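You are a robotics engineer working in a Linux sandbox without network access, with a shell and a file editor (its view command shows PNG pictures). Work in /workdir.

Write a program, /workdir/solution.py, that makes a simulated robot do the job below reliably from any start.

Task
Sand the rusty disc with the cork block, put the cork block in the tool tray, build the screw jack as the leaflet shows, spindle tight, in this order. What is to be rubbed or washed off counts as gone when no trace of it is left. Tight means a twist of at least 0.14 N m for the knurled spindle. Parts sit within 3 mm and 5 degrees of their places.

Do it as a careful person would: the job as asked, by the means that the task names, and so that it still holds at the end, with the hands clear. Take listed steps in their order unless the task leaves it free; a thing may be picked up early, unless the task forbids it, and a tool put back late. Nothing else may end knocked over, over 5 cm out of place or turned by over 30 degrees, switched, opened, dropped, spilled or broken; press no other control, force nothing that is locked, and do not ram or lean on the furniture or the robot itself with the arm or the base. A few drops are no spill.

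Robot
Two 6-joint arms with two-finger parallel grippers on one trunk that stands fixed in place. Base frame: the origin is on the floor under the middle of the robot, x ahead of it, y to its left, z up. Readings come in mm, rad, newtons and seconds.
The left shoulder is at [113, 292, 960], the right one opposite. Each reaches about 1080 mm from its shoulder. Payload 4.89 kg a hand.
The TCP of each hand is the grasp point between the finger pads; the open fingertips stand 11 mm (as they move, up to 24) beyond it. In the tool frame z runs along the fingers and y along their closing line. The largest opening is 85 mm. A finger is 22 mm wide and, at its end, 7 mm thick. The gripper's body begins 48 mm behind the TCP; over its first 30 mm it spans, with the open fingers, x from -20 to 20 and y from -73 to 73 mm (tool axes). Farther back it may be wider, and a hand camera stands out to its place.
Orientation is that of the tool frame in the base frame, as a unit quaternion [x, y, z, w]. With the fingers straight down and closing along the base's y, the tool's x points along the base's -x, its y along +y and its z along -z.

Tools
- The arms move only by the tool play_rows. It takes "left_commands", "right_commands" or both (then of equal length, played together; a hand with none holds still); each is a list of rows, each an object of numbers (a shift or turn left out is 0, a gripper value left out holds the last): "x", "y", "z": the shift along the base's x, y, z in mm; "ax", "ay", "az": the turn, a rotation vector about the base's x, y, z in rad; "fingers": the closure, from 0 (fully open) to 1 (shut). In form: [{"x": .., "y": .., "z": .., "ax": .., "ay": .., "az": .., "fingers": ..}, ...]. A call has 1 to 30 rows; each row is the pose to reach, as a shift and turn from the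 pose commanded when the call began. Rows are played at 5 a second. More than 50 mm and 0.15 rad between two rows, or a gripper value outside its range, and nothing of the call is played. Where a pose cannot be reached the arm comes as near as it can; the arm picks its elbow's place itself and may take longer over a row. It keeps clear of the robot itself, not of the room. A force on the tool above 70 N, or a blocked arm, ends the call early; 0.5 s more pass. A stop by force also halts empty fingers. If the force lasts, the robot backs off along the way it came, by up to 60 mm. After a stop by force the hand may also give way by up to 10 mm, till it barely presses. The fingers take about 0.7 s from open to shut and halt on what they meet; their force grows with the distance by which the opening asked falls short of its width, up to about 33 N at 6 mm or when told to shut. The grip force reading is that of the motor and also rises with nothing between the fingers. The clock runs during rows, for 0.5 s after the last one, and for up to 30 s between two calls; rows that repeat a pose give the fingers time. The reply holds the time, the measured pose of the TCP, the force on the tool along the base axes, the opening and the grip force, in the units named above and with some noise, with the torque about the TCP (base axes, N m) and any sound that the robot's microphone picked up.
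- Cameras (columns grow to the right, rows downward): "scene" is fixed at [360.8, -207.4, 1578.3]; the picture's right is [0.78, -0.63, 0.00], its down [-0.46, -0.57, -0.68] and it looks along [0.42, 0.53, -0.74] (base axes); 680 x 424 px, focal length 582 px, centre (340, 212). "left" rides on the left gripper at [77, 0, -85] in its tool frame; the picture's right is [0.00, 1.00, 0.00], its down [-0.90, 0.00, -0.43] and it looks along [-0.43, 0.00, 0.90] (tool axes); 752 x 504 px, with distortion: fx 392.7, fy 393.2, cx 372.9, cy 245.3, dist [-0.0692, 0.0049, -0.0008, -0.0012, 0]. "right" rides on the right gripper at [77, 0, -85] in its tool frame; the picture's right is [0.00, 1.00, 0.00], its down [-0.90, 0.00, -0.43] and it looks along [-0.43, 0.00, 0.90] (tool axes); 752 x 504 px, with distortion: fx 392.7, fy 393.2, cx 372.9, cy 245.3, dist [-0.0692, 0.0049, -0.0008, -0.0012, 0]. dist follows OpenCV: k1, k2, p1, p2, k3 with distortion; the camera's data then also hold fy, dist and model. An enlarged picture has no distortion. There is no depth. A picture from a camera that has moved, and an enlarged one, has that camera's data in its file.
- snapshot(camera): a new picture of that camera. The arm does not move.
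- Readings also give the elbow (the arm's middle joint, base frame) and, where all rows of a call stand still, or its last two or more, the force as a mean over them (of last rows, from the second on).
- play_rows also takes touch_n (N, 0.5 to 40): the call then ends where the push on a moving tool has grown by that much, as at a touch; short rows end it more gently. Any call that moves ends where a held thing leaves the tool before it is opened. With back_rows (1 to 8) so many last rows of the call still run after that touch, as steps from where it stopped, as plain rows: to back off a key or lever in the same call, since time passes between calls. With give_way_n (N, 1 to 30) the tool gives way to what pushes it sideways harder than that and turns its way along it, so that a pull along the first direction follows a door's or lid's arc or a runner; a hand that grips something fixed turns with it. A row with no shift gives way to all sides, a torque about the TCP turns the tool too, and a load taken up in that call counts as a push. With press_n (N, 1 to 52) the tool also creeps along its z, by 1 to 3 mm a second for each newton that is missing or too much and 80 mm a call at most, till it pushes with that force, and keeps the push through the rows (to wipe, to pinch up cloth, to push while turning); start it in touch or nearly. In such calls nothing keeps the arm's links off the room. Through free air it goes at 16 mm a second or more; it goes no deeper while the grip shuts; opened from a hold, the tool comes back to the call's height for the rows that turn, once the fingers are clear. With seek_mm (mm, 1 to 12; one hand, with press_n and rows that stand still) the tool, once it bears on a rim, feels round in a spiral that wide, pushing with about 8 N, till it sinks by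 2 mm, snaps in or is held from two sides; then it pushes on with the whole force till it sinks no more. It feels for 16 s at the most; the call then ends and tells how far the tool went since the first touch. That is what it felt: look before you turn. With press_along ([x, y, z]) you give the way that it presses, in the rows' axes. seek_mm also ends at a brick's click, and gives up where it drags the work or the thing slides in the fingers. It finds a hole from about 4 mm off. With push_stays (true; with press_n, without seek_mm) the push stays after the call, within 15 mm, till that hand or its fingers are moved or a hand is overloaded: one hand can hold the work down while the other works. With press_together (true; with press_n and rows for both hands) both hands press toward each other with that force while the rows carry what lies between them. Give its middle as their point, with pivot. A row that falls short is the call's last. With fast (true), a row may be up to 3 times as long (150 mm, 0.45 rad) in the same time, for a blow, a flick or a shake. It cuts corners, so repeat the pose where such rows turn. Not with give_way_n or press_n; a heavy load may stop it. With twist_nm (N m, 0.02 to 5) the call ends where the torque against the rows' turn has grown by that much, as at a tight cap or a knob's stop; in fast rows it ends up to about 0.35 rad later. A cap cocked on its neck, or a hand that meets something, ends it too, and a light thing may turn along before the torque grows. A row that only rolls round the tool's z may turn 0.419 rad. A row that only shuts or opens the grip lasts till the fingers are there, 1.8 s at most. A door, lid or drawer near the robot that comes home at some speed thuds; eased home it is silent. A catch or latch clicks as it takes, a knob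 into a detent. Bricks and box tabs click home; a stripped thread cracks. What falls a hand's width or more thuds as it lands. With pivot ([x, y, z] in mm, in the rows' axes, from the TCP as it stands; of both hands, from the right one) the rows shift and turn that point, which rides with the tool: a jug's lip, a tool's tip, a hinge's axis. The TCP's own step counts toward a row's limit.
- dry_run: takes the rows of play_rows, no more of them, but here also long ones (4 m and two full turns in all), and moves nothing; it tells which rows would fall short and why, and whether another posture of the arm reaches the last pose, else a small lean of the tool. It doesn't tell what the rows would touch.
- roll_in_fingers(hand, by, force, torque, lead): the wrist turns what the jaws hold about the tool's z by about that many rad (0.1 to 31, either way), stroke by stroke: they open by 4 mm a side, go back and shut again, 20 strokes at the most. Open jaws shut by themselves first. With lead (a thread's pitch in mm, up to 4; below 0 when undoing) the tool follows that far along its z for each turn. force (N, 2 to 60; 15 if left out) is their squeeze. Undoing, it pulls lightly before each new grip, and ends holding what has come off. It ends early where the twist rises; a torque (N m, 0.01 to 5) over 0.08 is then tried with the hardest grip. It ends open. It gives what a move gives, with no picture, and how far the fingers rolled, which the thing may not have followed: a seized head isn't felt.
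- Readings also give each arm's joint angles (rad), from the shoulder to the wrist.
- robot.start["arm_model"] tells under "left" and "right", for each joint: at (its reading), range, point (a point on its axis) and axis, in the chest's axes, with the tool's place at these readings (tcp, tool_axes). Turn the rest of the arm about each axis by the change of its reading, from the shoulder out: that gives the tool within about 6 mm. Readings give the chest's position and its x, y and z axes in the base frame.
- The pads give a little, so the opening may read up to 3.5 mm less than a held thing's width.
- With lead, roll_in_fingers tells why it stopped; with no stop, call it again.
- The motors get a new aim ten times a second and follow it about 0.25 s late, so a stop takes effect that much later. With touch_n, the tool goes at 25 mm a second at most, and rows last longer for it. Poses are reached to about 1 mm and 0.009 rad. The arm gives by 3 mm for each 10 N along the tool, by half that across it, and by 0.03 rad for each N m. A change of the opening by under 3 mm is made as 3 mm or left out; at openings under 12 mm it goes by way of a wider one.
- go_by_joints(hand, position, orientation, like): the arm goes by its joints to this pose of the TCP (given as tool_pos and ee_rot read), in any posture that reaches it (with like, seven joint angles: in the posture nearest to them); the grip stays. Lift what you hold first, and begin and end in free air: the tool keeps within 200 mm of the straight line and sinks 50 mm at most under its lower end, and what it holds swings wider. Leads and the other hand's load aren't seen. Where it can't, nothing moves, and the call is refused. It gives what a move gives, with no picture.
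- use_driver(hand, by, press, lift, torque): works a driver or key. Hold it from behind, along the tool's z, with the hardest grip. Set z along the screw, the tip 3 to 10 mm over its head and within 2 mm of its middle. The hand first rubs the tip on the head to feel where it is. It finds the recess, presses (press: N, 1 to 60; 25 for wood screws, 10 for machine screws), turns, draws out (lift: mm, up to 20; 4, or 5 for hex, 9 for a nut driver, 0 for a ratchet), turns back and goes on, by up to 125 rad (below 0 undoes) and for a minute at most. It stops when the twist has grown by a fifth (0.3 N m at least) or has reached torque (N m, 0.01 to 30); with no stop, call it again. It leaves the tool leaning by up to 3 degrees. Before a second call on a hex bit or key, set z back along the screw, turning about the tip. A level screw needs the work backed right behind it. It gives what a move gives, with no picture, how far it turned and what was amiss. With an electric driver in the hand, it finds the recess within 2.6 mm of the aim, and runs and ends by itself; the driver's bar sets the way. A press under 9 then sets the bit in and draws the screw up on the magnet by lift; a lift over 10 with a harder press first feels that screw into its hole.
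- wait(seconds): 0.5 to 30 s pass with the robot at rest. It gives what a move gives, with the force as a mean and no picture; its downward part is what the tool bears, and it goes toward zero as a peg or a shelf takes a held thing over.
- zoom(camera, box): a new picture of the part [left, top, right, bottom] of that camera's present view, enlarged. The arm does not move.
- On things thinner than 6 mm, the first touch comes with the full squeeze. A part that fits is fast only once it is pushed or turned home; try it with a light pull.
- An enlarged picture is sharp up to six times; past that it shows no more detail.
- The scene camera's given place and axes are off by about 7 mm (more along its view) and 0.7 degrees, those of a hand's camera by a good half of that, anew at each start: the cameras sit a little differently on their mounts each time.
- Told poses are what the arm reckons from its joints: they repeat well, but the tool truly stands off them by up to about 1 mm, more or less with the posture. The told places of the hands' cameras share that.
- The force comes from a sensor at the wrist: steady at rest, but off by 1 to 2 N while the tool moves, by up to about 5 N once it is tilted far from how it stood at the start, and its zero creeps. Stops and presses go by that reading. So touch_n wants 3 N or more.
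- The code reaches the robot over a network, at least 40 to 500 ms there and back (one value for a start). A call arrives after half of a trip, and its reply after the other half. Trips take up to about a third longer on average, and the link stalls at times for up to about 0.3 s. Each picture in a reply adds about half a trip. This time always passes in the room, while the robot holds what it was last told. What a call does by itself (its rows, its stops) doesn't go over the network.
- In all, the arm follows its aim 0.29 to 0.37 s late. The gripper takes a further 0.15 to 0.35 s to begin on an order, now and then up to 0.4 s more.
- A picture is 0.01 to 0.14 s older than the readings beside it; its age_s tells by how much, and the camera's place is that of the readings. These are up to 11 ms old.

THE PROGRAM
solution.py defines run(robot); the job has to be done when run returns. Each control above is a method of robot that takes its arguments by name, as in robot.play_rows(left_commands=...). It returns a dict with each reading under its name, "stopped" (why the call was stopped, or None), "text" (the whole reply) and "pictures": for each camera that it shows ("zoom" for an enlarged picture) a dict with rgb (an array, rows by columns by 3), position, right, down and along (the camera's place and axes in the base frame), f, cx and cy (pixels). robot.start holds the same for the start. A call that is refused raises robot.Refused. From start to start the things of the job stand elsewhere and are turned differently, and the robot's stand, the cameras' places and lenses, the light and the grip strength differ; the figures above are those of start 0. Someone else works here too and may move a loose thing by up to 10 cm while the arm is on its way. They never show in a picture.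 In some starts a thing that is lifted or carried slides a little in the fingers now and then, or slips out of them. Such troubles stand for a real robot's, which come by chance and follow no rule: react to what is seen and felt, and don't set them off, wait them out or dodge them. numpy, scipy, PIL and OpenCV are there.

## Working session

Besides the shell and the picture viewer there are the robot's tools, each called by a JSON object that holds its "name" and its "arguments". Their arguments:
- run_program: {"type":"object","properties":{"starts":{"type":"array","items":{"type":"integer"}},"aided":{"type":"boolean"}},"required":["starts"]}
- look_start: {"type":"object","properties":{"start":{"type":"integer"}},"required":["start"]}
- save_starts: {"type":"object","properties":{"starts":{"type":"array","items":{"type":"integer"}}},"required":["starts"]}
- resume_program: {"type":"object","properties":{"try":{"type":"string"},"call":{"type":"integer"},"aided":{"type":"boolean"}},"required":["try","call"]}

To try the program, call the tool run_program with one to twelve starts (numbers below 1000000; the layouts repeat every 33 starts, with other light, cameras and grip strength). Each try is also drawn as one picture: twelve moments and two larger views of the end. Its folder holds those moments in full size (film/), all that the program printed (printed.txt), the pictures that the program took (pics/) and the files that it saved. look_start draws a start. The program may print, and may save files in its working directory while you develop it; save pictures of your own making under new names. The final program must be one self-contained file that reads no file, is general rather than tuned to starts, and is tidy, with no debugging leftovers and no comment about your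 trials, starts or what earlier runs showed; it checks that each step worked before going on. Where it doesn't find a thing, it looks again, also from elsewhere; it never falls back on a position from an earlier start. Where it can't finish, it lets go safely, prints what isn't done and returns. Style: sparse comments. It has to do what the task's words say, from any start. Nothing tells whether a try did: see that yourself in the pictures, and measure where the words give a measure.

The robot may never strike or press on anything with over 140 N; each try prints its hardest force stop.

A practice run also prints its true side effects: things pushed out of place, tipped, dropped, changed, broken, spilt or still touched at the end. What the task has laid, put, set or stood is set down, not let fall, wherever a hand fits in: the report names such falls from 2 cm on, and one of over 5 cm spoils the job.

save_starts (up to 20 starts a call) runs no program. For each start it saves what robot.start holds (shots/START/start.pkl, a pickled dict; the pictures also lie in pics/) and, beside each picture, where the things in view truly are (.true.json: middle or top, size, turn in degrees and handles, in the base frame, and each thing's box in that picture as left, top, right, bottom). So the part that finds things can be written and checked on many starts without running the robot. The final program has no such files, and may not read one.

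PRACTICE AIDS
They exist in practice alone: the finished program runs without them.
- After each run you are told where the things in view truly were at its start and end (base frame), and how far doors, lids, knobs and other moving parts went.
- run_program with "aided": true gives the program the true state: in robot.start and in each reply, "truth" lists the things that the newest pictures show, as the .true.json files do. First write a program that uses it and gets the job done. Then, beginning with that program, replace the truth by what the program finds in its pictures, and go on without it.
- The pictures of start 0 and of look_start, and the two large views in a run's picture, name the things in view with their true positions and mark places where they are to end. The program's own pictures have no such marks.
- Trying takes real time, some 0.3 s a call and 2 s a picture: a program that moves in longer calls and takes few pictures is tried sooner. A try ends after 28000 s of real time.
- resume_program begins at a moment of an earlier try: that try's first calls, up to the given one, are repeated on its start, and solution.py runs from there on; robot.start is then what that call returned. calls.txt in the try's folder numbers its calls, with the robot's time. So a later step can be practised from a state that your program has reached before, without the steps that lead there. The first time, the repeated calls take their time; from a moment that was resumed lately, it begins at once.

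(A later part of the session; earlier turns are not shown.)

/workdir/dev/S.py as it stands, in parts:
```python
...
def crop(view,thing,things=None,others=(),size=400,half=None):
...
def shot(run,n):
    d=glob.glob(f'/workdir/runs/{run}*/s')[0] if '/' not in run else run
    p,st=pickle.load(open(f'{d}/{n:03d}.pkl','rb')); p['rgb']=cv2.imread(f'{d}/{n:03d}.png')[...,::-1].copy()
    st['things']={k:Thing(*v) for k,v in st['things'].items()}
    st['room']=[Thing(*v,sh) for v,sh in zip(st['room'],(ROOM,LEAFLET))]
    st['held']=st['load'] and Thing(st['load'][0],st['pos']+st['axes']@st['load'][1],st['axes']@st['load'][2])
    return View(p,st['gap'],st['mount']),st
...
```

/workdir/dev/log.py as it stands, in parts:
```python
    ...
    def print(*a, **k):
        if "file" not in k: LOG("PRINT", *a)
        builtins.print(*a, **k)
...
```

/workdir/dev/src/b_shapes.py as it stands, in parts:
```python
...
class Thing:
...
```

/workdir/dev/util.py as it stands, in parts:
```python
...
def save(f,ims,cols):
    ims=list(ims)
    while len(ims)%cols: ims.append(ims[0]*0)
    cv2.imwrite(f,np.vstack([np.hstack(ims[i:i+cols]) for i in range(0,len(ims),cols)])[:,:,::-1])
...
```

```bash
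cd /workdir; cat dev/src/c_arm.py dev/log.py
```

```text
CAMERA = np.array([77.0, 0.0, -85.0])
CAMERA_TILT = 0.445
CAMERA_AXES = turn([0, -CAMERA_TILT, 0]) @ turn_z(np.pi / 2)
OPEN = 85.0
JOINTS = [0, 1, 3, 4, 5, 6]


class Trouble(Exception):
    """A step did not work and may be tried again."""


class Misheld(Trouble):
    """The thing in the hand has to be set down and taken anew."""


def tool_axes(yaw, lean=0.0, toward=0.0):
    """Fingers down with the camera looking along yaw, then tipped so that they point toward a heading."""
    return turn(-lean * level(toward + np.pi / 2)) @ turn_z(yaw) @ DOWN


class Arm:
    def __init__(self, robot, hand):
        self.robot, self.hand = robot, hand
        self.kinematics = Kinematics(robot.start["arm_model"][hand], np.array(robot.start["chest position"]))
        self.note(robot.start)

    def note(self, reply):
        self.position = np.array(reply[self.hand + "_tool_pos"])
        self.axes = Rotation.from_quat(reply[self.hand + "_ee_rot"]).as_matrix()
        self.q = np.array(reply[self.hand + "_joint angles"])[JOINTS]
        self.gap = reply[self.hand + "_finger_gap"]
        self.force = np.array(reply[self.hand + "_contact_force"])
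        return reply

    def play(self, poses, gap=None, **options):
        rows = []
        for position, axes in poses:
            values = [*(position - self.position), *turn_between(self.axes, axes)]
            rows.append(dict(zip(("x", "y", "z", "ax", "ay", "az"), map(float, values))))
            if gap is not None:
                rows[-1]["fingers"] = float(np.clip(1 - gap / OPEN, 0, 1))
        reply = self.note(self.robot.play_rows(**{self.hand + "_commands": rows}, **options))
        return reply["stopped"] or ("the arm cannot reach there" if "out of reach" in reply["text"] else None)

    def line(self, position, axes=None, step=10.0, rest=0, touch_n=20):
        """A short, slow move that ends at a touch; gives why it was stopped, if it was."""
        axes = self.axes if axes is None else axes
        shift, rotation = position - self.position, turn_between(self.axes, axes)
        count = min(int(max(np.linalg.norm(shift) / step, np.linalg.norm(rotation) / 0.1)) + 1, 30 - rest)
        parts = np.r_[np.arange(1, count + 1) / count, np.ones(rest)]
        return self.play([(self.position + t * shift, turn(t * rotation) @ self.axes) for t in parts], touch_n=touch_n)

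    def settle(self, position, axes):
        for _ in range(3):
            if np.linalg.norm(position - self.position) < 0.2 and np.linalg.norm(turn_between(self.axes, axes)) < 0.003:
                break
            self.line(position, axes, rest=1)

    def grip(self, gap):
        self.play([(self.position, self.axes)] * 4, gap)

    def viewpoint(self, target, distance, spin, slant, row, things, load=None, drawback=None):
        """Joint angles from which the camera looks at a target, about as far turned and slanted as asked."""
        outward, options, best = heading(target - self.kinematics.base), [], (np.inf, None)
        for yaw, lean, off_row in product(np.radians(range(-165, 166, 30)), np.radians(range(-15, 46, 15)), (0, 0.1)):
            axes = tool_axes(outward + yaw, lean, outward)
            sight = axes @ CAMERA_AXES @ [0, np.sin(row - off_row), np.cos(row - off_row)]
            eye = target - distance * sight
            q = self.kinematics.joints(eye - axes @ CAMERA, axes, 0.1)
            if q is not None:
                cost = abs(np.arccos(-sight[2]) - slant) + off_row + 0.05 * abs(q - self.q).max()
                options.append((cost + (0 if spin is None else abs(yaw - spin)), q, eye))
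        for cost, q, eye in sorted(options, key=first):
            if cost >= best[0]:
                break
            if clearance(self.spheres(q, self.gap, load), things) > 20:
                best = min(best, (cost + (drawback(eye) if drawback else 0), q), key=first)
        return best[1]

    def follow(self, path, gap=None):
        """Goes along a finely sampled path of joint angles."""
        fine = [self.kinematics.pose(q) for q in path]
        poses, last = [], (self.position, self.axes)
        for pose, ahead in zip(fine, fine[1:]):
            if np.linalg.norm(ahead[0] - last[0]) > 42 or np.linalg.norm(turn_between(last[1], ahead[1])) > 0.135:
                poses.append(pose)
                last = pose
        poses += [fine[-1]] * 2
        for part in np.array_split(np.arange(len(poses)), (len(poses) - 1) // 22 + 1):
            stopped = self.play([poses[i] for i in part], gap)
            if stopped:
                return stopped

    def spheres(self, q, gap, load=None):
        """The arm as spheres in the base frame; load is a held thing, placed in the tool frame."""
        elbow, forearm_end, inner, outer, position, axes = self.kinematics.chain(q)
        hand = hand_spheres(round(gap))
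        if load is not None:
            hand = np.vstack([hand, np.pad(load.place(load.shape.edges[:, :3]), ((0, 0), (0, 1)))])
        links = [(*elbow, 75)]
        for a, b, count in ((elbow, forearm_end, 10), (forearm_end, inner, 4), (inner, outer, 4), (outer, position, 1)):
            links += [(*point, 50) for point in np.linspace(a + 20 * unit(a - b), b, count)]
        return np.vstack([np.column_stack([position + hand[:, :3] @ axes.T, hand[:, 3]]), links])

    def route(self, goal, things, gap, load=None):
        """The lowest arc of joint angles to the goal that keeps clear of things, or None."""
        ends = [clearance(self.spheres(q, gap, load), things) for q in (self.q, goal)]
        for slope, rise in product((0.125, 0.02), (0.0, 0.04, 0.08, 0.13, 0.2, 0.3)):
            lift = np.array([0, -rise, 0, -rise, 0, 0])
            marks = np.array([self.q, self.q + lift, goal + lift, goal])
            lengths = abs(np.diff(marks, axis=0)) @ [900, 900, 600, 340, 240, 100] + 1e-6
            along = np.r_[0, np.cumsum(lengths)]
            stations = np.linspace(0, along[-1], int(along[-1] / 3) + 2)
            path = np.column_stack([np.interp(stations, along, joint) for joint in marks.T])
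            wanted = np.minimum(np.minimum(ends[0] + slope * stations, ends[1] + slope * stations[::-1]) - 1, 14)
            if all(clearance(self.spheres(q, gap, load), things) >= need for q, need in zip(path[::4], wanted[::4])):
                return path
        return None


def LOG(*a):
    def f(x):
        if isinstance(x, np.ndarray): return np.array2string(x, precision=2, suppress_small=True)
        if isinstance(x, float): return f"{x:.2f}"
        return str(x)
    for name in ("log.txt", "trace.txt"):
        with open(name, "a") as o: print(f"[{NCALL[0]}]", *map(f, a), file=o)
NCALL = [0]
JOBS = []
_run = run
_init = Job.__init__
def _init2(self, robot):
    _init(self, robot); JOBS.append(self)
Job.__init__ = _init2
def _state():
    j = JOBS[0]
    t = lambda x: x and (x.name, x.position, x.axes)
    return dict(things={n: t(x) for n, x in j.things.items()}, room=[t(x) for x in j.room], load=t(j.load), mount=j.mount,
                hand=j.arm.hand, pos=j.arm.position, axes=j.arm.axes, q=j.arm.q, gap=j.arm.gap, width=j.width)
def run(robot):
    import traceback, builtins, pickle, os, time
    os.makedirs("s", exist_ok=True)
    t0 = time.process_time()
    class P:
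        def __getattr__(s, k):
            v = getattr(robot, k)
            if k in ("start", "Refused"): return v
            def g(*a, **kw):
                NCALL[0] += 1
                r = v(*a, **kw)
                h = JOBS[0].arm.hand
                with open("trace.txt", "a") as o:
                    print(f"[{NCALL[0]}]", k, {a: (len(b) if a.endswith("commands") else b) for a, b in kw.items()}, f"cpu {time.process_time()-t0:.0f}",
                          *[r.get(x) for x in ("t", h + "_tool_pos", h + "_contact_force", h + "_ft_torque", h + "_finger_gap", "sound") if x in r],
                          [l for l in r["text"].split("\n") if l.startswith(("stopped", "sound", "heard", "felt", "note"))] or "", file=o)
                if r.get("pictures") and k in ("snapshot", "zoom"):
                    p = dict(next(iter(r["pictures"].values()))); rgb = np.asarray(p.pop("rgb"), np.uint8)
                    cv2.imwrite(f"s/{NCALL[0]:03d}.png", rgb[..., ::-1])
                    pickle.dump((p, _state()), open(f"s/{NCALL[0]:03d}.pkl", "wb"))
                return r
            return g
    global print
    def print(*a, **k):
        if "file" not in k: LOG("PRINT", *a)
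        builtins.print(*a, **k)
    try: _run(P())
    except Exception:
        LOG(traceback.format_exc()); builtins.print(traceback.format_exc()[-500:])
    LOG("cpu", time.process_time() - t0)
```

```bash
cd /workdir; sed -n '80,140p' runs/030_start215/log.txt | cut -c1-180; cat dev/v.py; ls runs/030_start215/s | head -80 | tr '\n' ' '; cd dev; python3 v.py 030_start215 0.66 3 6 15 29 85 113 141 162 68
```

```text
[162] examine disc 0.86 [ 724.67 -518.71  747.49] [-0.04 -0.51  0.48] [-0.21 -0.01  0.98]
[162] face [-0.09 -0.19  0.98]
[165] update disc 0.84 [-0.31  0.2  -0.  ]
[165] pick disc cost 0.00 gap 66 z [ 0.1   0.16 -0.98] at [ 724.36 -518.51  747.49] [-0.1  -0.16  0.98]
[173] inhand disc 0.70 [0.04 0.14 0.35] [-0.07 -0.   -0.27] -1.53
[175] inhand disc 0.73 [0.11 0.19 0.42] [-0.53 -0.04  0.22] -1.86
[175] update saddle 0.86 [0.08 0.29 0.  ]
[175] lower disc shift [0.08 0.29 0.  ] z [ 0. -0. -1.]
[180] touch [ 0.23 -0.43 -0.71] [ 0.8 -0.3  1. ]
[186] examine disc 0.95 [ 764.44 -465.02  873.11] [-0.43  0.46  0.49] [ 0.09 -0.15  0.98]
[186] face [0. 0. 1.]
[186] seated? disc [-0.23  0.19  0.33] 0.00
[186] PRINT True
[188] cpu 98.70
# v.py RUN scale cols n n n ... : pictures with the state's outlines (n:m = picture n with state m)
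from S import *
run=sys.argv[1]+'/' if False else sys.argv[1]; d=[x for x in glob.glob(f'/workdir/runs/{run}') ][0]+'/s'; z=float(sys.argv[2]); ims=[]
for a in sys.argv[4:]:
    n,m=(a.split(':')*2)[:2]; v,st=shot(d,int(n.rstrip('r'))); st2=shot(d,int(m.rstrip('r')))[1]; v=View(v.picture,v.gap,st2['mount'])
    th=list(st2['things'].values())+([st['held']] if st['held'] else [])
    im=draw(v,[] if a.endswith('r') else th,th,z); cv2.putText(im,a,(5,18),0,.6,(255,255,0),2); ims.append(im)
save('dev/m.png',ims,int(sys.argv[3]))
002.pkl 002.png 004.pkl 004.png 006.pkl 006.png 013.pkl 013.png 015.pkl 015.png 024.pkl 024.png 026.pkl 026.png 029.pkl 029.png 031.pkl 031.png 033.pkl 033.png 035.pkl 035.png 037.pkl 037.png 039.pkl 039.png 041.pkl 041.png 043.pkl 043.png 045.pkl 045.png 047.pkl 047.png 049.pkl 049.png 051.pkl 051.png 053.pkl 053.png 060.pkl 060.png 062.pkl 062.png 064.pkl 064.png 066.pkl 066.png 068.pkl 068.png 070.pkl 070.png 078.pkl 078.png 081.pkl 081.png 083.pkl 083.png 085.pkl 085.png 087.pkl 087.png 089.pkl 089.png 091.pkl 091.png 093.pkl 093.png 095.pkl 095.png 097.pkl 097.png 099.pkl 099.png 109.pkl 109.png 111.pkl 111.png 113.pkl 113.png 
```

View /workdir/dev/m.png

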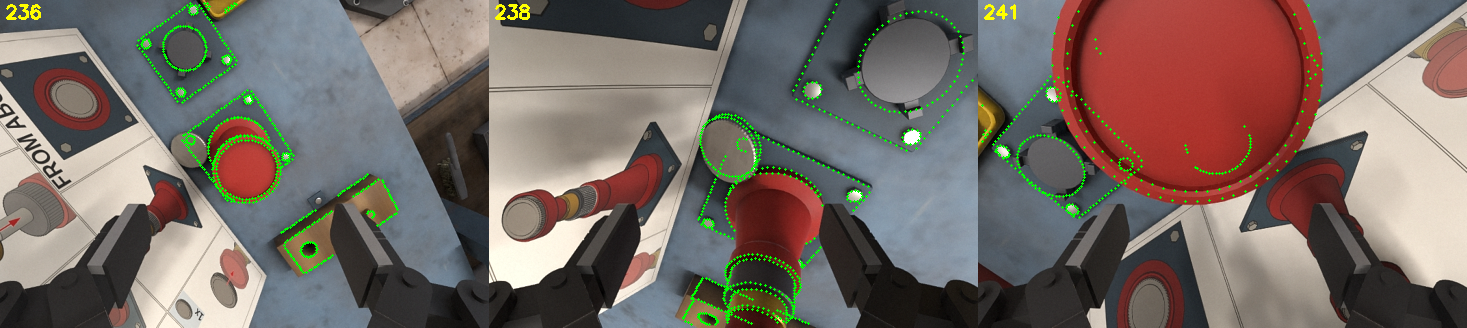

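```bash
cd /workdir/dev; python3 v.py 030_start215 0.66 3 6 15 29 85 113 141 162 68; ls -la m.png ../m.png 2>&1; grep -n "def save" -A6 S.py util.py | head -20
```

```text
ls: cannot access '../m.png': No such file or directory
-rw-r--r-- 1 agent agent 757209 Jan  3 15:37 m.png
util.py:36:def save(f,ims,cols):
util.py-37-    ims=list(ims)
util.py-38-    while len(ims)%cols: ims.append(ims[0]*0)
util.py-39-    cv2.imwrite(f,np.vstack([np.hstack(ims[i:i+cols]) for i in range(0,len(ims),cols)])[:,:,::-1])
util.py-40-def Rz2(a):
util.py-41-    c,s=np.cos(np.radians(a)),np.sin(np.radians(a)); return np.array([[c,-s,0],[s,c,0],[0,0,1]])
util.py-42-def body(s):
```

```bash
cd /workdir; cat dev/S.py; python3 dev/v.py 030_start215 0.66 3 6 15 29 85 113 141 162 68; ls -la dev/m.png
```

```text
import glob,sys,os,json,time,pickle
sys.path.insert(0,'/workdir/dev')
for _f in sorted(glob.glob('/workdir/dev/src/*.py')): exec(compile(open(_f).read(),_f,'exec'))
import util
_vi=View.__init__
def _vi2(self,p,*a,**k):
    _vi(self,p,*a,**k); self.picture=p
View.__init__=_vi2
LAST=[]
LOG=lambda *a: LAST.__setitem__(slice(None),a)
from util import load,truth,save,start
np.set_printoptions(precision=2,suppress=True,linewidth=170)
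DS={int(d.split('start')[1]):d for d in glob.glob('/workdir/runs/01[123]_start*')}
DS=dict(sorted(DS.items()))
NAMES={'block':'cork block','disc':'rusty disc','ring':'thrust ring','saddle':'jack saddle','spindle':'knurled spindle','tray':'tool tray'}
def pics(s): return [load(f) for f in sorted(glob.glob(DS[s]+'/pics/*.png')) if '/000_' not in f]
def mounts():
    f='/workdir/dev/mounts.pkl'
    return pickle.load(open(f,'rb')) if os.path.exists(f) else {}
def views(s):
    m=mounts().get(s,np.zeros(6)); return [View(p,85,m) for p in pics(s)]
def draw(view,things,others=(),z=1,box=None,mask=False):
    im=cv2.resize(view.rgb,None,fx=z,fy=z,interpolation=cv2.INTER_CUBIC)
    if mask: im=(im*(0.5+0.5*cv2.resize(view.free,None,fx=z,fy=z))[...,None]+60*(1-cv2.resize(view.free,None,fx=z,fy=z))[...,None]*[0,1,0]).astype(np.uint8)
    for t in things:
        P=t.place(t.shape.outline(t.local(view.eye))[:,:3]); P=P[view.sees(P,[t,*others])]
        if len(P):
          for u in (view.project(P)+0.5)*z-0.5: cv2.circle(im,(int(round(u[0])),int(round(u[1]))),1,(0,255,0),-1)
    return im
def crop(view,thing,things=None,others=(),size=400,half=None):
    half=half or thing.shape.extent*0.95
    r=half*view.focal[0]/((thing.position-view.eye)@view.frame[:,2]); c=view.project(thing.position+(UP*25 if thing.name=='body' else 0)); z=size/2/r
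    M=np.array([[z,0,size/2-c[0]*z],[0,z,size/2-c[1]*z]])
    im=cv2.warpAffine(view.rgb,M,(size,size),flags=cv2.INTER_CUBIC)
    im=np.clip(im*(150/max(np.percentile(im,90),60)),0,255).astype(np.uint8) if np.percentile(im,90)<150 else im
    for t in (things if things is not None else [thing]):
        P=t.place(t.shape.outline(t.local(view.eye))[:,:3]); P=P[view.sees(P,[t,*others])]
        if len(P):
          for u in view.project(P)*z+M[:,2]: cv2.circle(im,(int(round(u[0])),int(round(u[1]))),1,(0,255,0),-1)
    return im
def shot(run,n):
    d=glob.glob(f'/workdir/runs/{run}*/s')[0] if '/' not in run else run
    p,st=pickle.load(open(f'{d}/{n:03d}.pkl','rb')); p['rgb']=cv2.imread(f'{d}/{n:03d}.png')[...,::-1].copy()
    st['things']={k:Thing(*v) for k,v in st['things'].items()}
    st['room']=[Thing(*v,sh) for v,sh in zip(st['room'],(ROOM,LEAFLET))]
    st['held']=st['load'] and Thing(st['load'][0],st['pos']+st['axes']@st['load'][1],st['axes']@st['load'][2])
    return View(p,st['gap'],st['mount']),st
def shots(run): return sorted(int(os.path.basename(f)[:3]) for f in glob.glob(glob.glob(f'/workdir/runs/{run}*/s')[0]+'/*.pkl'))
-rw-r--r-- 1 agent agent 2020819 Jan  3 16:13 dev/m.png
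```

View /workdir/dev/m.png

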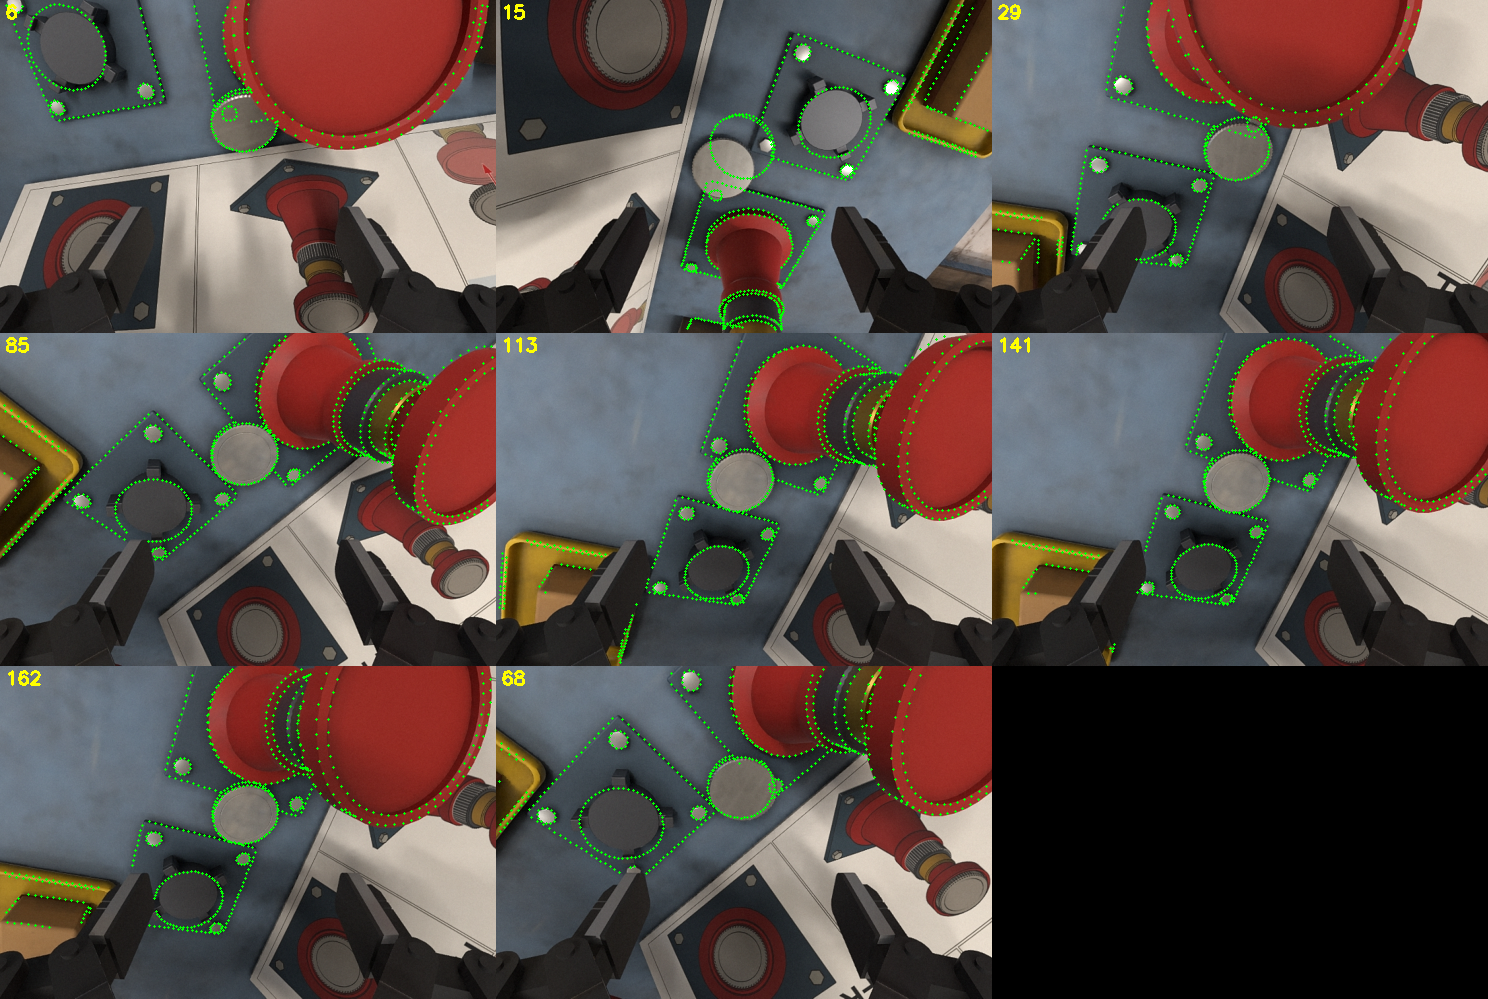

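```bash
cd /workdir; cat dev/src/e_fit.py | sed -n '95,166p'; cat > dev/t40.py <<'E'
from S import *
ims=[]
for n,m in ((4,13),(6,13),(13,24),(15,24),(26,31),(29,31),(66,70),(68,70),(83,87),(85,87),(111,115),(113,115),(160,165),(162,165),(184,186),(186,186)):
    try:
        v,st=shot('030_start215',n)
    except Exception as e: print(n,e); continue
    pos={4:[776.9,-528.6,751],6:[776.9,-528.6,751],13:[747,-548,748],15:[747,-548,748],26:[745.5,-542.7,748],29:[745.5,-542.7,748],66:[739.4,-533,748.7],68:[739.4,-533,748.7],83:[721.5,-515,748],85:[721.5,-515,748],111:[705,-498,748],113:[705,-498,748],160:[724.7,-518.7,747.5],162:[724.7,-518.7,747.5],184:[764.4,-465,873],186:[764.4,-465,873]}[n]
    im=crop(v,Thing('disc',np.array(pos,float),np.eye(3)),[],size=330,half=34); cv2.putText(im,str(n),(5,18),0,.6,(255,255,0),2); ims.append(im)
save('dev/m.png',ims,4)
E
python3 dev/t40.py
```

```text
                break
    score, thing = max(results, key=first)
    if thing and shape.twin is not None:
        twin = fit(thing.at(axes=thing.axes @ shape.twin), views, others, **options)
        score, thing = max((score, thing), (likeness(twin, views, others), twin), key=first)
    return score, thing


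def fit_in_hand(expected, view, axes):
    """The likeness and pose of a held thing, which can only slide and swivel between the pads."""
    shifts, results = lattice(10, 10, 1.25) @ axes[:, [0, 2, 1]].T, []
    for angle in np.arange(-0.32, 0.33, 0.08):
        thing = expected.at(axes=turn(axes[:, 1] * angle) @ expected.axes)
        points, tangents = visible_outline(view, thing, [])
        merit = view.support(points + shifts[:, None], tangents, rough=True).sum(axis=1) / max(len(points), 1)
        for shift in {0, *np.argsort(-merit)[:9:3]}:
            found = thing.at(thing.position + shifts[shift] * (shift > 0))
            for reach in (2.5, 1.5):
                found = fit(found, [view], (), (4, 0.3, 4, 0.01, 0.15, 0.01), axes, reach)
            change = np.linalg.norm(found.position - expected.position) / 70
            change += np.linalg.norm(turn_between(expected.axes, found.axes)) / 3
            results.append((likeness(found, [view], share=0.15) - change, found))
    return max(results, key=first)


def shows_groove(disc, view):
    """Whether the disc's face at its z has the fine round groove, which only its top has."""
    rim, middles = unit(circle(24, 0)[:, :3]), lattice(1.5, 1.5, 0.3)[:, None] + 3.5 * UP
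    inner, groove, outer = (sample(view.tone[..., 1], view.project(disc.place(middles + radius * rim)))
                            for radius in (18.5, 19.5, 20.5))
    sectors = ((inner + outer) / 2 - groove).reshape(len(middles), 8, -1).mean(axis=2)
    return np.median(sectors, axis=1).max() > 0.006


def find_leaflet(views, body):
    """The leaflet's pose behind the jack, where the lower part of its outline parts light from dark."""
    inside, outside = (np.array([(inset, y, 0) for y in range(-200, 201, 16)]
                                + [(x, s * (214 - inset), 0) for s in (-1, 1) for x in range(10, 120, 12)])
                       for inset in (4, -4))
    places, light, options = body.place(lattice(48, 120, 4) + [75, 0, 0]), [view.tone[..., 0] for view in views], []
    for angle in np.arange(-0.16, 0.17, 0.02):
        axes = body.axes @ turn_z(angle) @ LEAFLET_AXES
        scores = (seen_mean(views, light, places[:, None] + inside @ axes.T, 0.05)
                  - seen_mean(views, light, places[:, None] + outside @ axes.T, 0.05))
        options.append((scores.max(), Thing("leaflet", places[scores.argmax()], axes, LEAFLET)))
    return max(options, key=first)


def lying(angle, rise=0.0):
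    """Axes whose z points along a heading, raised above the level by an angle."""
    return turn_z(angle) @ turn([0, np.pi / 2 - rise, 0])


def spins(count, sweep=2 * np.pi, axes=np.eye(3)):
    return [turn_z(angle) @ axes for angle in np.linspace(0, sweep, count, endpoint=False)]


# The ways a thing can rest, the usual one first: the height of its origin and its possible axes.
RESTS = {
    "holder": [(0, spins(12, np.pi / 2))],
    "rack": [(0, spins(72))],
    "tray": [(0, spins(30, np.pi))],
    "block": [(16, spins(24, np.pi)), (24, spins(18, np.pi, turn([np.pi / 2, 0, 0]))), (40, spins(12, np.pi, lying(0)))],
    "disc": [(3.5, spins(1)), (25, spins(18, np.pi, lying(0)))],
    "ring": [(5.5, spins(1)), (16, spins(12, np.pi, lying(0)))],
    "saddle": [(14, spins(1)), (14, [DOWN]), (19.7, spins(18, axes=lying(0, 0.71))), (29, spins(18, axes=lying(0)))],
    "spindle": [(20, [axes for rise in (0, 0.43, -0.45) for axes in spins(30, axes=lying(0, rise))]), (31, spins(1))],
}

# The ways in which a round, flat thing can lean on a neighbour.
PROPPED = {name: [(radius * np.sin(tilt) + half * np.cos(tilt) + 1, spins(12, axes=turn([0, tilt, 0])))
                  for tilt in (0.3, 0.6, 0.95)] for name, radius, half in (("disc", 25, 3.5), ("ring", 16, 5.5))}
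```

View /workdir/dev/m.png

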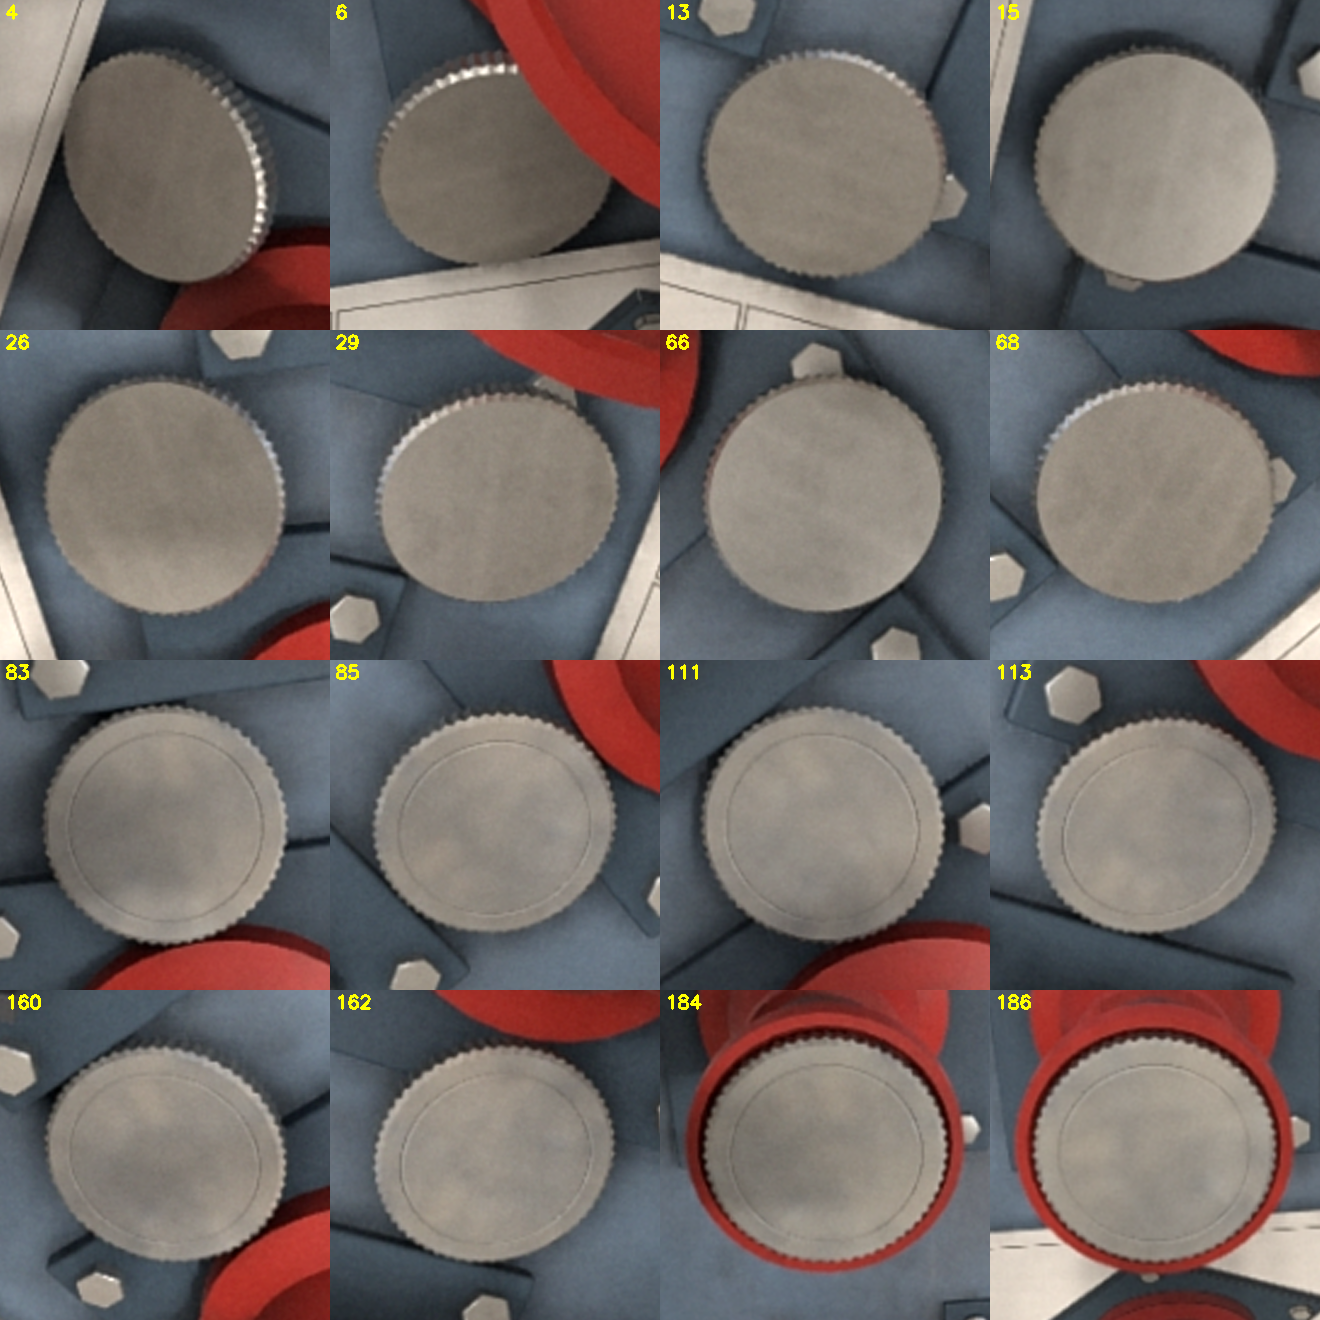

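```bash
cd /workdir; cat dev/ed.py; cat dev/src/b_shapes.py; cat dev/src/a_kin.py
```

```text
def sub(f,a,b,n=1):
    p='/workdir/dev/src/'+f; s=open(p).read(); assert s.count(a)>=1,(f,a); assert n==0 or s.count(a)==1,('many',f,a); open(p,'w').write(s.replace(a,b))
def between(f,a,b,new):
    p='/workdir/dev/src/'+f; s=open(p).read(); i=s.index(a); j=s.index(b,i) if b else len(s); open(p,'w').write(s[:i]+new+s[j:])


def circle(radius, z, x=0.0, y=0.0):
    angles = np.linspace(0, 2 * np.pi, int(np.clip(2.4 * radius, 10, 56)), endpoint=False)
    cos, sin = np.cos(angles), np.sin(angles)
    return np.column_stack([x + radius * cos, y + radius * sin, z + 0 * cos, -sin, cos, 0 * cos])


def segment(a, b, pitch=4.0):
    a, b = np.array(a, float), np.array(b, float)
    count = max(2, int(np.linalg.norm(b - a) / pitch))
    points = np.linspace(a, b, 2 * count + 1)[1::2]
    return np.hstack([points, np.tile(unit(b - a), (count, 1))])


def rectangle(half_x, half_y, z, corner=2.0):
    x, y = half_x - corner, half_y - corner
    return np.vstack([[*segment([-x, s * half_y, z], [x, s * half_y, z]),
                       *segment([s * half_x, -y, z], [s * half_x, y, z])] for s in (-1, 1)])


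def corners(half_x, half_y):
    return [(a * half_x, b * half_y) for a in (-1, 1) for b in (-1, 1)]


def spots(radii, z):
    return np.vstack([circle(radius, z)[:, :3] for radius in radii])


def lattice(half_x, half_y, pitch):
    x, y = np.meshgrid(np.arange(-half_x, half_x + 0.1, pitch), np.arange(-half_y, half_y + 0.1, pitch))
    return np.column_stack([x.ravel(), y.ravel(), 0 * x.ravel()])


def patch(half_x, half_y, z):
    return np.array([[x, y, z] for x in np.linspace(-half_x, half_x, 7) for y in np.linspace(-half_y, half_y, 5)])


class Shape:
    """A thing's solids, the edges that show in pictures and sample points of its colour, in its own frame.

    Boxes are (x, y, z0, z1, half_x, half_y) and drums (x, y, z0, z1, radius); flanks are the drums
    (z0, z1, radius) about the z axis whose outlines show. Faces are (colour, points) that count where
    they are seen; twin is a turn that leaves the outline much the same.
    """

    def __init__(self, boxes=(), drums=(), edges=(), flanks=(), colour=None, skin=None, faces=(), twin=None):
        solids = [(*box, 0.0) for box in boxes] + [(*drum[:4], 0.0, 0.0, drum[4]) for drum in drums]
        x, y, z0, z1, half_x, half_y, self.radii = np.array(solids, float).T
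        self.centres = np.column_stack([x, y, (z0 + z1) / 2])
        self.halves = np.column_stack([half_x, half_y, (z1 - z0) / 2])
        self.extent = np.max(np.linalg.norm(abs(self.centres) + self.halves, axis=1) + self.radii)
        self.edges = np.vstack([np.zeros((0, 6)), *edges])
        self.flanks, self.colour, self.skin, self.faces, self.twin = flanks, colour, skin, faces, twin

    def distance(self, points):
        d = abs(points[:, None] - self.centres) - self.halves
        flat = np.hypot(np.maximum(d[..., 0], 0), np.maximum(d[..., 1], 0))
        flat += np.minimum(np.maximum(d[..., 0], d[..., 1]), 0) - self.radii
        outside = np.hypot(np.maximum(flat, 0), np.maximum(d[..., 2], 0))
        return (outside + np.minimum(np.maximum(flat, d[..., 2]), 0)).min(axis=1)

    def halo(self, axes):
        """Offsets to level points just beside the shape when it is turned to these axes."""
        points = lattice(self.extent + 8, self.extent + 8, self.extent / 12) + UP * (self.skin @ axes[2]).mean()
        gaps = np.min([self.distance((points + UP * z) @ axes) for z in (-20, -10, 0, 10)], axis=0)
        points = points[(gaps > 4) & (gaps < 10)]
        return points[::len(points) // 30 + 1]

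    def outline(self, eye):
        lines = [self.edges]
        for z0, z1, radius in self.flanks:
            spread = np.arccos(min(radius / max(np.hypot(*eye[:2]), 1e-6), 1.0))
            if spread > 0.5:
                for foot in (radius * level(heading(eye) + s * spread) for s in (-1, 1)):
                    lines.append(segment(foot + z0 * UP, foot + z1 * UP, 2.0))
        return np.vstack(lines)


# The fixtures and the tray have their origin at table level; the spindle's z runs from thread to pin.
SHAPES = {
    "body": Shape(
        boxes=[(0, 0, 0, 5, 55, 55)],
        drums=[(0, 0, 5, 14, 40), (0, 0, 14, 18, 34), (0, 0, 18, 32, 28), (0, 0, 32, 47, 25), (0, 0, 47, 61, 22),
               (0, 0, 61, 76, 23), *[(x, y, 5, 10, 5.5) for x, y in corners(45, 45)]],
        edges=[circle(23, 76), circle(10.2, 75.6), circle(40, 14.2), circle(40, 6), rectangle(54.8, 54.8, 5.4),
               *[circle(5.3, 10, x, y) for x, y in corners(45, 45)]],
        colour="red", skin=np.vstack([spots([14, 20], 76), spots([37], 16)])),
    "holder": Shape(
        boxes=[(0, 0, 0, 5, 45, 45)],
        drums=[(0, 0, 5, 20, 22), *[(x, y, 5, 24, 4.3) for x, y in corners(20.3, 20.3)],
               *[(x, y, 5, 10, 5.5) for x, y in corners(35, 35)]],
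        edges=[rectangle(45, 45, 5.4), circle(24.7, 26.8), *[circle(5.3, 10, x, y) for x, y in corners(35, 35)]],
        colour="wood", skin=spots([8, 20], 27)),
    "rack": Shape(
        boxes=[(0, 0, 0, 28, 80, 30), (0, 0, 0, 3, 15, 51)],
        drums=[(-40, 0, 28, 39, 5), (0, 42, 3, 6, 4.5), (0, -42, 3, 6, 4.5)],
        edges=[rectangle(80, 30, 27.6), rectangle(80, 30, 0.5), circle(11.6, 28, 55), circle(5.1, 38.7, -40)],
        colour="wood", skin=patch(74, 25, 28), twin=turn_z(np.pi)),
    "tray": Shape(
        boxes=[(0, 0, 0, 4, 62.5, 47.5), *[(s * 61, 0, 0, 14, 1.5, 47.5) for s in (-1, 1)],
               *[(0, s * 46, 0, 14, 62.5, 1.5) for s in (-1, 1)]],
        edges=[rectangle(62.4, 47.4, 13.6, 12), rectangle(59.8, 44.8, 13.6, 12)],
        colour="yellow", skin=patch(54, 39, 5)),
    "block": Shape(
        boxes=[(0, 0, -16, 16, 40, 24)],
        edges=[rectangle(39.6, 23.4, 14.6, 3), rectangle(39.8, 23.9, -15.5, 3),
               *[segment([x, y, -12], [x, y, 12]) for x, y in corners(39.3, 23.3)]],
        colour="brown", skin=np.vstack([patch(35, 19, 11)[::2], patch(35, 19, -11)[1::2]]),
        faces=[("wood", patch(35, 19, 16)), ("brick", patch(35, 19, -16))], twin=turn([np.pi, 0, 0])),
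    "disc": Shape(
        drums=[(0, 0, -3.5, 3.5, 25)], edges=[circle(24.7, 3.3), circle(24.7, -3.1)],
        colour="metal", skin=spots([6, 13, 21], 0)),
    "ring": Shape(
        drums=[(0, 0, -5.5, 5.5, 16)], flanks=[(-4.5, 4.5, 16)],
        edges=[circle(15.8, 4.8), circle(15.8, -4.8), circle(6.7, 5), circle(6.7, -5)],
        colour="yellow", skin=spots([10.5, 13], 0)),
    "saddle": Shape(
        drums=[(0, 0, 3.5, 14, 29), (0, 0, -14, 3.5, 14)], flanks=[(4, 13, 29), (-14, 3, 14)],
        edges=[circle(29, 13.6), circle(25.9, 13.6), circle(29, 4), circle(14, -14)],
        colour="red", skin=spots([8, 17, 26], 14)),
    "spindle": Shape(
        drums=[(0, 0, -8, 8, 20), (0, 0, -31, -8, 10), (0, 0, 8, 36, 6)],
        flanks=[(-8, 8, 19.8), (-30, -9, 9.8), (9, 34, 6)],
        edges=[circle(19.8, -8), circle(19.8, 8), circle(9.5, -30.8), circle(4.8, 36)],
        colour="steel", skin=np.vstack([spots([15], -4)[::4], spots([15], 4)[2::4], spots([6], -16)[::3],
                                        spots([6], -26)[::3], np.outer(range(12, 34, 3), UP)])),
}

# Room to leave free around the job, in a frame at the foot of the jack with x toward the leaflet:
# the table, the wall, the furniture beyond the table's right end and the bench to the left.
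ROOM = Shape(boxes=[(0, 0, -200, 0, 2000, 2000), (780, 0, 0, 2000, 500, 2000),
                    (200, -865, 0, 230, 390, 500), (200, -895, 0, 200, 440, 500), (300, -950, 0, 700, 280, 480),
                    (-700, 820, 0, 90, 490, 500), (-390, 450, 0, 190, 130, 200)])

# The leaflet leans back from its lower edge; its x runs up the sheet.
LEAFLET = Shape(boxes=[(153, 0, -200, 5, 158, 220)])
LEAFLET_AXES = turn([0, 0.53 - np.pi / 2, 0])


class Thing:
    def __init__(self, name, position, axes, shape=None):
        self.name, self.position, self.axes = name, np.array(position, float), axes
        self.shape = shape or SHAPES[name]

    def at(self, position=None, axes=None):
        return Thing(self.name, self.position if position is None else position,
                     self.axes if axes is None else axes, self.shape)

    def place(self, points):
        return self.position + np.asarray(points, float) @ self.axes.T

    def local(self, points):
        return (points - self.position) @ self.axes

    def distance(self, points):
        return self.shape.distance(self.local(points))

    @property
    def axis(self):
        return self.axes[:, 2]


def fingertip(gap):
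    """How far the fingertips stand beyond the TCP."""
    return np.sqrt(57 ** 2 - (gap / 2 - 6.3) ** 2) - 33


@lru_cache
def hand_spheres(gap):
    """The hand as spheres (x, y, z, radius) in the tool frame."""
    tip, half = fingertip(gap), gap / 2
    finger = [(x, half + y, tip - 0.5, 0.5) for x in (-10, 0, 10) for y in (0.5, 6.5)]
    finger += [(x, half + 3.5, tip - z, 3.5) for x in (-7.5, 0, 7.5) for z in np.arange(4, 38, 6)]
    finger += [(x, half + 9, tip - z, 4) for x in (-4, 4) for z in np.arange(10, 42, 6)]
    for x in (-1, 1):
        finger += [(8 * x, half + y, tip - z, 9) for y, z in ((8, 47), (17, 50), (26, 53))]
        finger += list(np.linspace((12 * x, half + 6, tip - 48, 9), (12 * x, 13, -80, 9), 5))
        finger += list(np.linspace((7 * x, half + 26, tip - 53, 10), (7 * x, 61, -82, 10), 5))
    finger += [(0, 10, -70, 22), (0, 22, -85, 23), (-40, 8, -98, 20), (-40, 8, -110, 20)]
    rest = [(31 * np.cos(a), 31 * np.sin(a), -106, 11) for a in np.arange(0, 6.2, 0.52)]
    rest += [(81, 0, -101, 25), (55, 0, -114, 12), (0, 0, -135, 44), (0, 0, -170, 48), (0, 0, -205, 50)]
    return np.vstack([finger, np.array(finger) * [1, -1, 1, 1], rest])


def clearance(spheres, things):
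    least = np.inf
    for thing in things:
        near = spheres[np.linalg.norm(spheres[:, :3] - thing.position, axis=1)
                       < thing.shape.extent + spheres[:, 3] + 30]
        if len(near):
            least = min(least, (thing.distance(near[:, :3]) - near[:, 3]).min())
    return min(least, 30.0)
from functools import cached_property, lru_cache
from itertools import combinations, islice, product

import cv2
import numpy as np
from scipy.optimize import least_squares
from scipy.spatial.transform import Rotation

UP = np.array([0.0, 0.0, 1.0])
DOWN = np.diag([-1.0, 1.0, -1.0])


def first(items):
    return items[0]


def unit(v):
    return v / np.linalg.norm(v, axis=-1, keepdims=True)


def turn(vector):
    return Rotation.from_rotvec(np.array(vector, float)).as_matrix()


def turn_z(angle):
    return turn(UP * angle)


def turn_between(a, b):
    return Rotation.from_matrix(b @ a.T).as_rotvec()


def heading(v):
    return np.arctan2(v[1], v[0])


def level(angle):
    return np.array([np.cos(angle), np.sin(angle), 0.0])


def wrap(angle):
    return (angle + np.pi) % (2 * np.pi) - np.pi


class Kinematics:
    """Closed-form kinematics of one arm, for the posture in which it starts."""

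    def __init__(self, model, chest):
        points = np.array(model["point"])[[0, 1, 3, 4, 5, 6]] + chest
        across = np.array(model["axis"][1])
        self.base = points[0]
        self.offset = (points[4] - points[0]) @ across
        self.side = np.sign(self.offset)
        flat = points - np.outer(points @ across, across)
        _, self.upper, self.fore, _, _ = np.linalg.norm(np.diff(flat, axis=0), axis=1)
        wrist_axis = np.array(model["axis"][5])
        self.wrist = abs((points[5] - points[4]) @ wrist_axis)
        self.tool = np.linalg.norm(np.cross(model["tcp"] + chest - points[4], wrist_axis))
        self.limits = np.array(model["range"])[[0, 1, 3, 4, 5, 6]]
        self.limits[4] = 0.3, 2.54  # bent farther, the hand meets the forearm

    def joints(self, position, axes, spare=0.0):
        """Joint angles for a tool pose, or None where it is out of reach."""
        along = axes[:, 2]
        centre = position - self.tool * along - self.base
        radius = np.hypot(*centre[:2])
        if radius < 250:
            return None
        swing = heading(centre) - np.arcsin(self.offset / radius)
        ahead, across = level(swing), level(swing + np.pi / 2)
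        link = unit(np.cross(along, across))
        out, up = (centre - self.wrist * link) @ ahead, (centre - self.wrist * link)[2]
        bend = (out ** 2 + up ** 2 - self.upper ** 2 - self.fore ** 2) / (2 * self.upper * self.fore)
        if abs(bend) > 1:
            return None
        elbow = np.arccos(bend)
        shoulder = np.arctan2(out, up) - np.arctan2(self.fore * np.sin(elbow), self.upper + self.fore * bend)
        pitch = shoulder + elbow + wrap(np.pi / 2 - np.arctan2(link @ ahead, link[2]))
        roll = np.arctan2(link @ axes[:, 1], -link @ axes[:, 0])
        q = np.array([self.side * swing, shoulder, elbow, pitch,
                      np.arccos(self.side * across @ along), self.side * roll])
        inside = (q >= self.limits[:, 0] + spare) & (q <= self.limits[:, 1] - spare)
        return q if inside.all() else None

    def chain(self, q):
        """Elbow, forearm end, the two wrist centres, and the tool's position and axes."""
        swing = self.side * q[0]
        ahead, across = level(swing), level(swing + np.pi / 2)
        upper, fore, link = (np.sin(a) * ahead + np.cos(a) * UP
                             for a in (q[1], q[1] + q[2], q[1] + q[2] - q[3] + np.pi / 2))
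        elbow = self.base + self.upper * upper
        forearm_end = elbow + self.fore * fore
        inner = forearm_end + self.offset * across
        outer = inner + self.wrist * link
        along = self.side * np.cos(q[4]) * across + np.sin(q[4]) * np.cross(across, link)
        x = turn(along * self.side * q[5]) @ -link
        return (elbow, forearm_end, inner, outer, outer + self.tool * along,
                np.column_stack([x, np.cross(along, x), along]))

    def pose(self, q):
        return self.chain(q)[4:]
```

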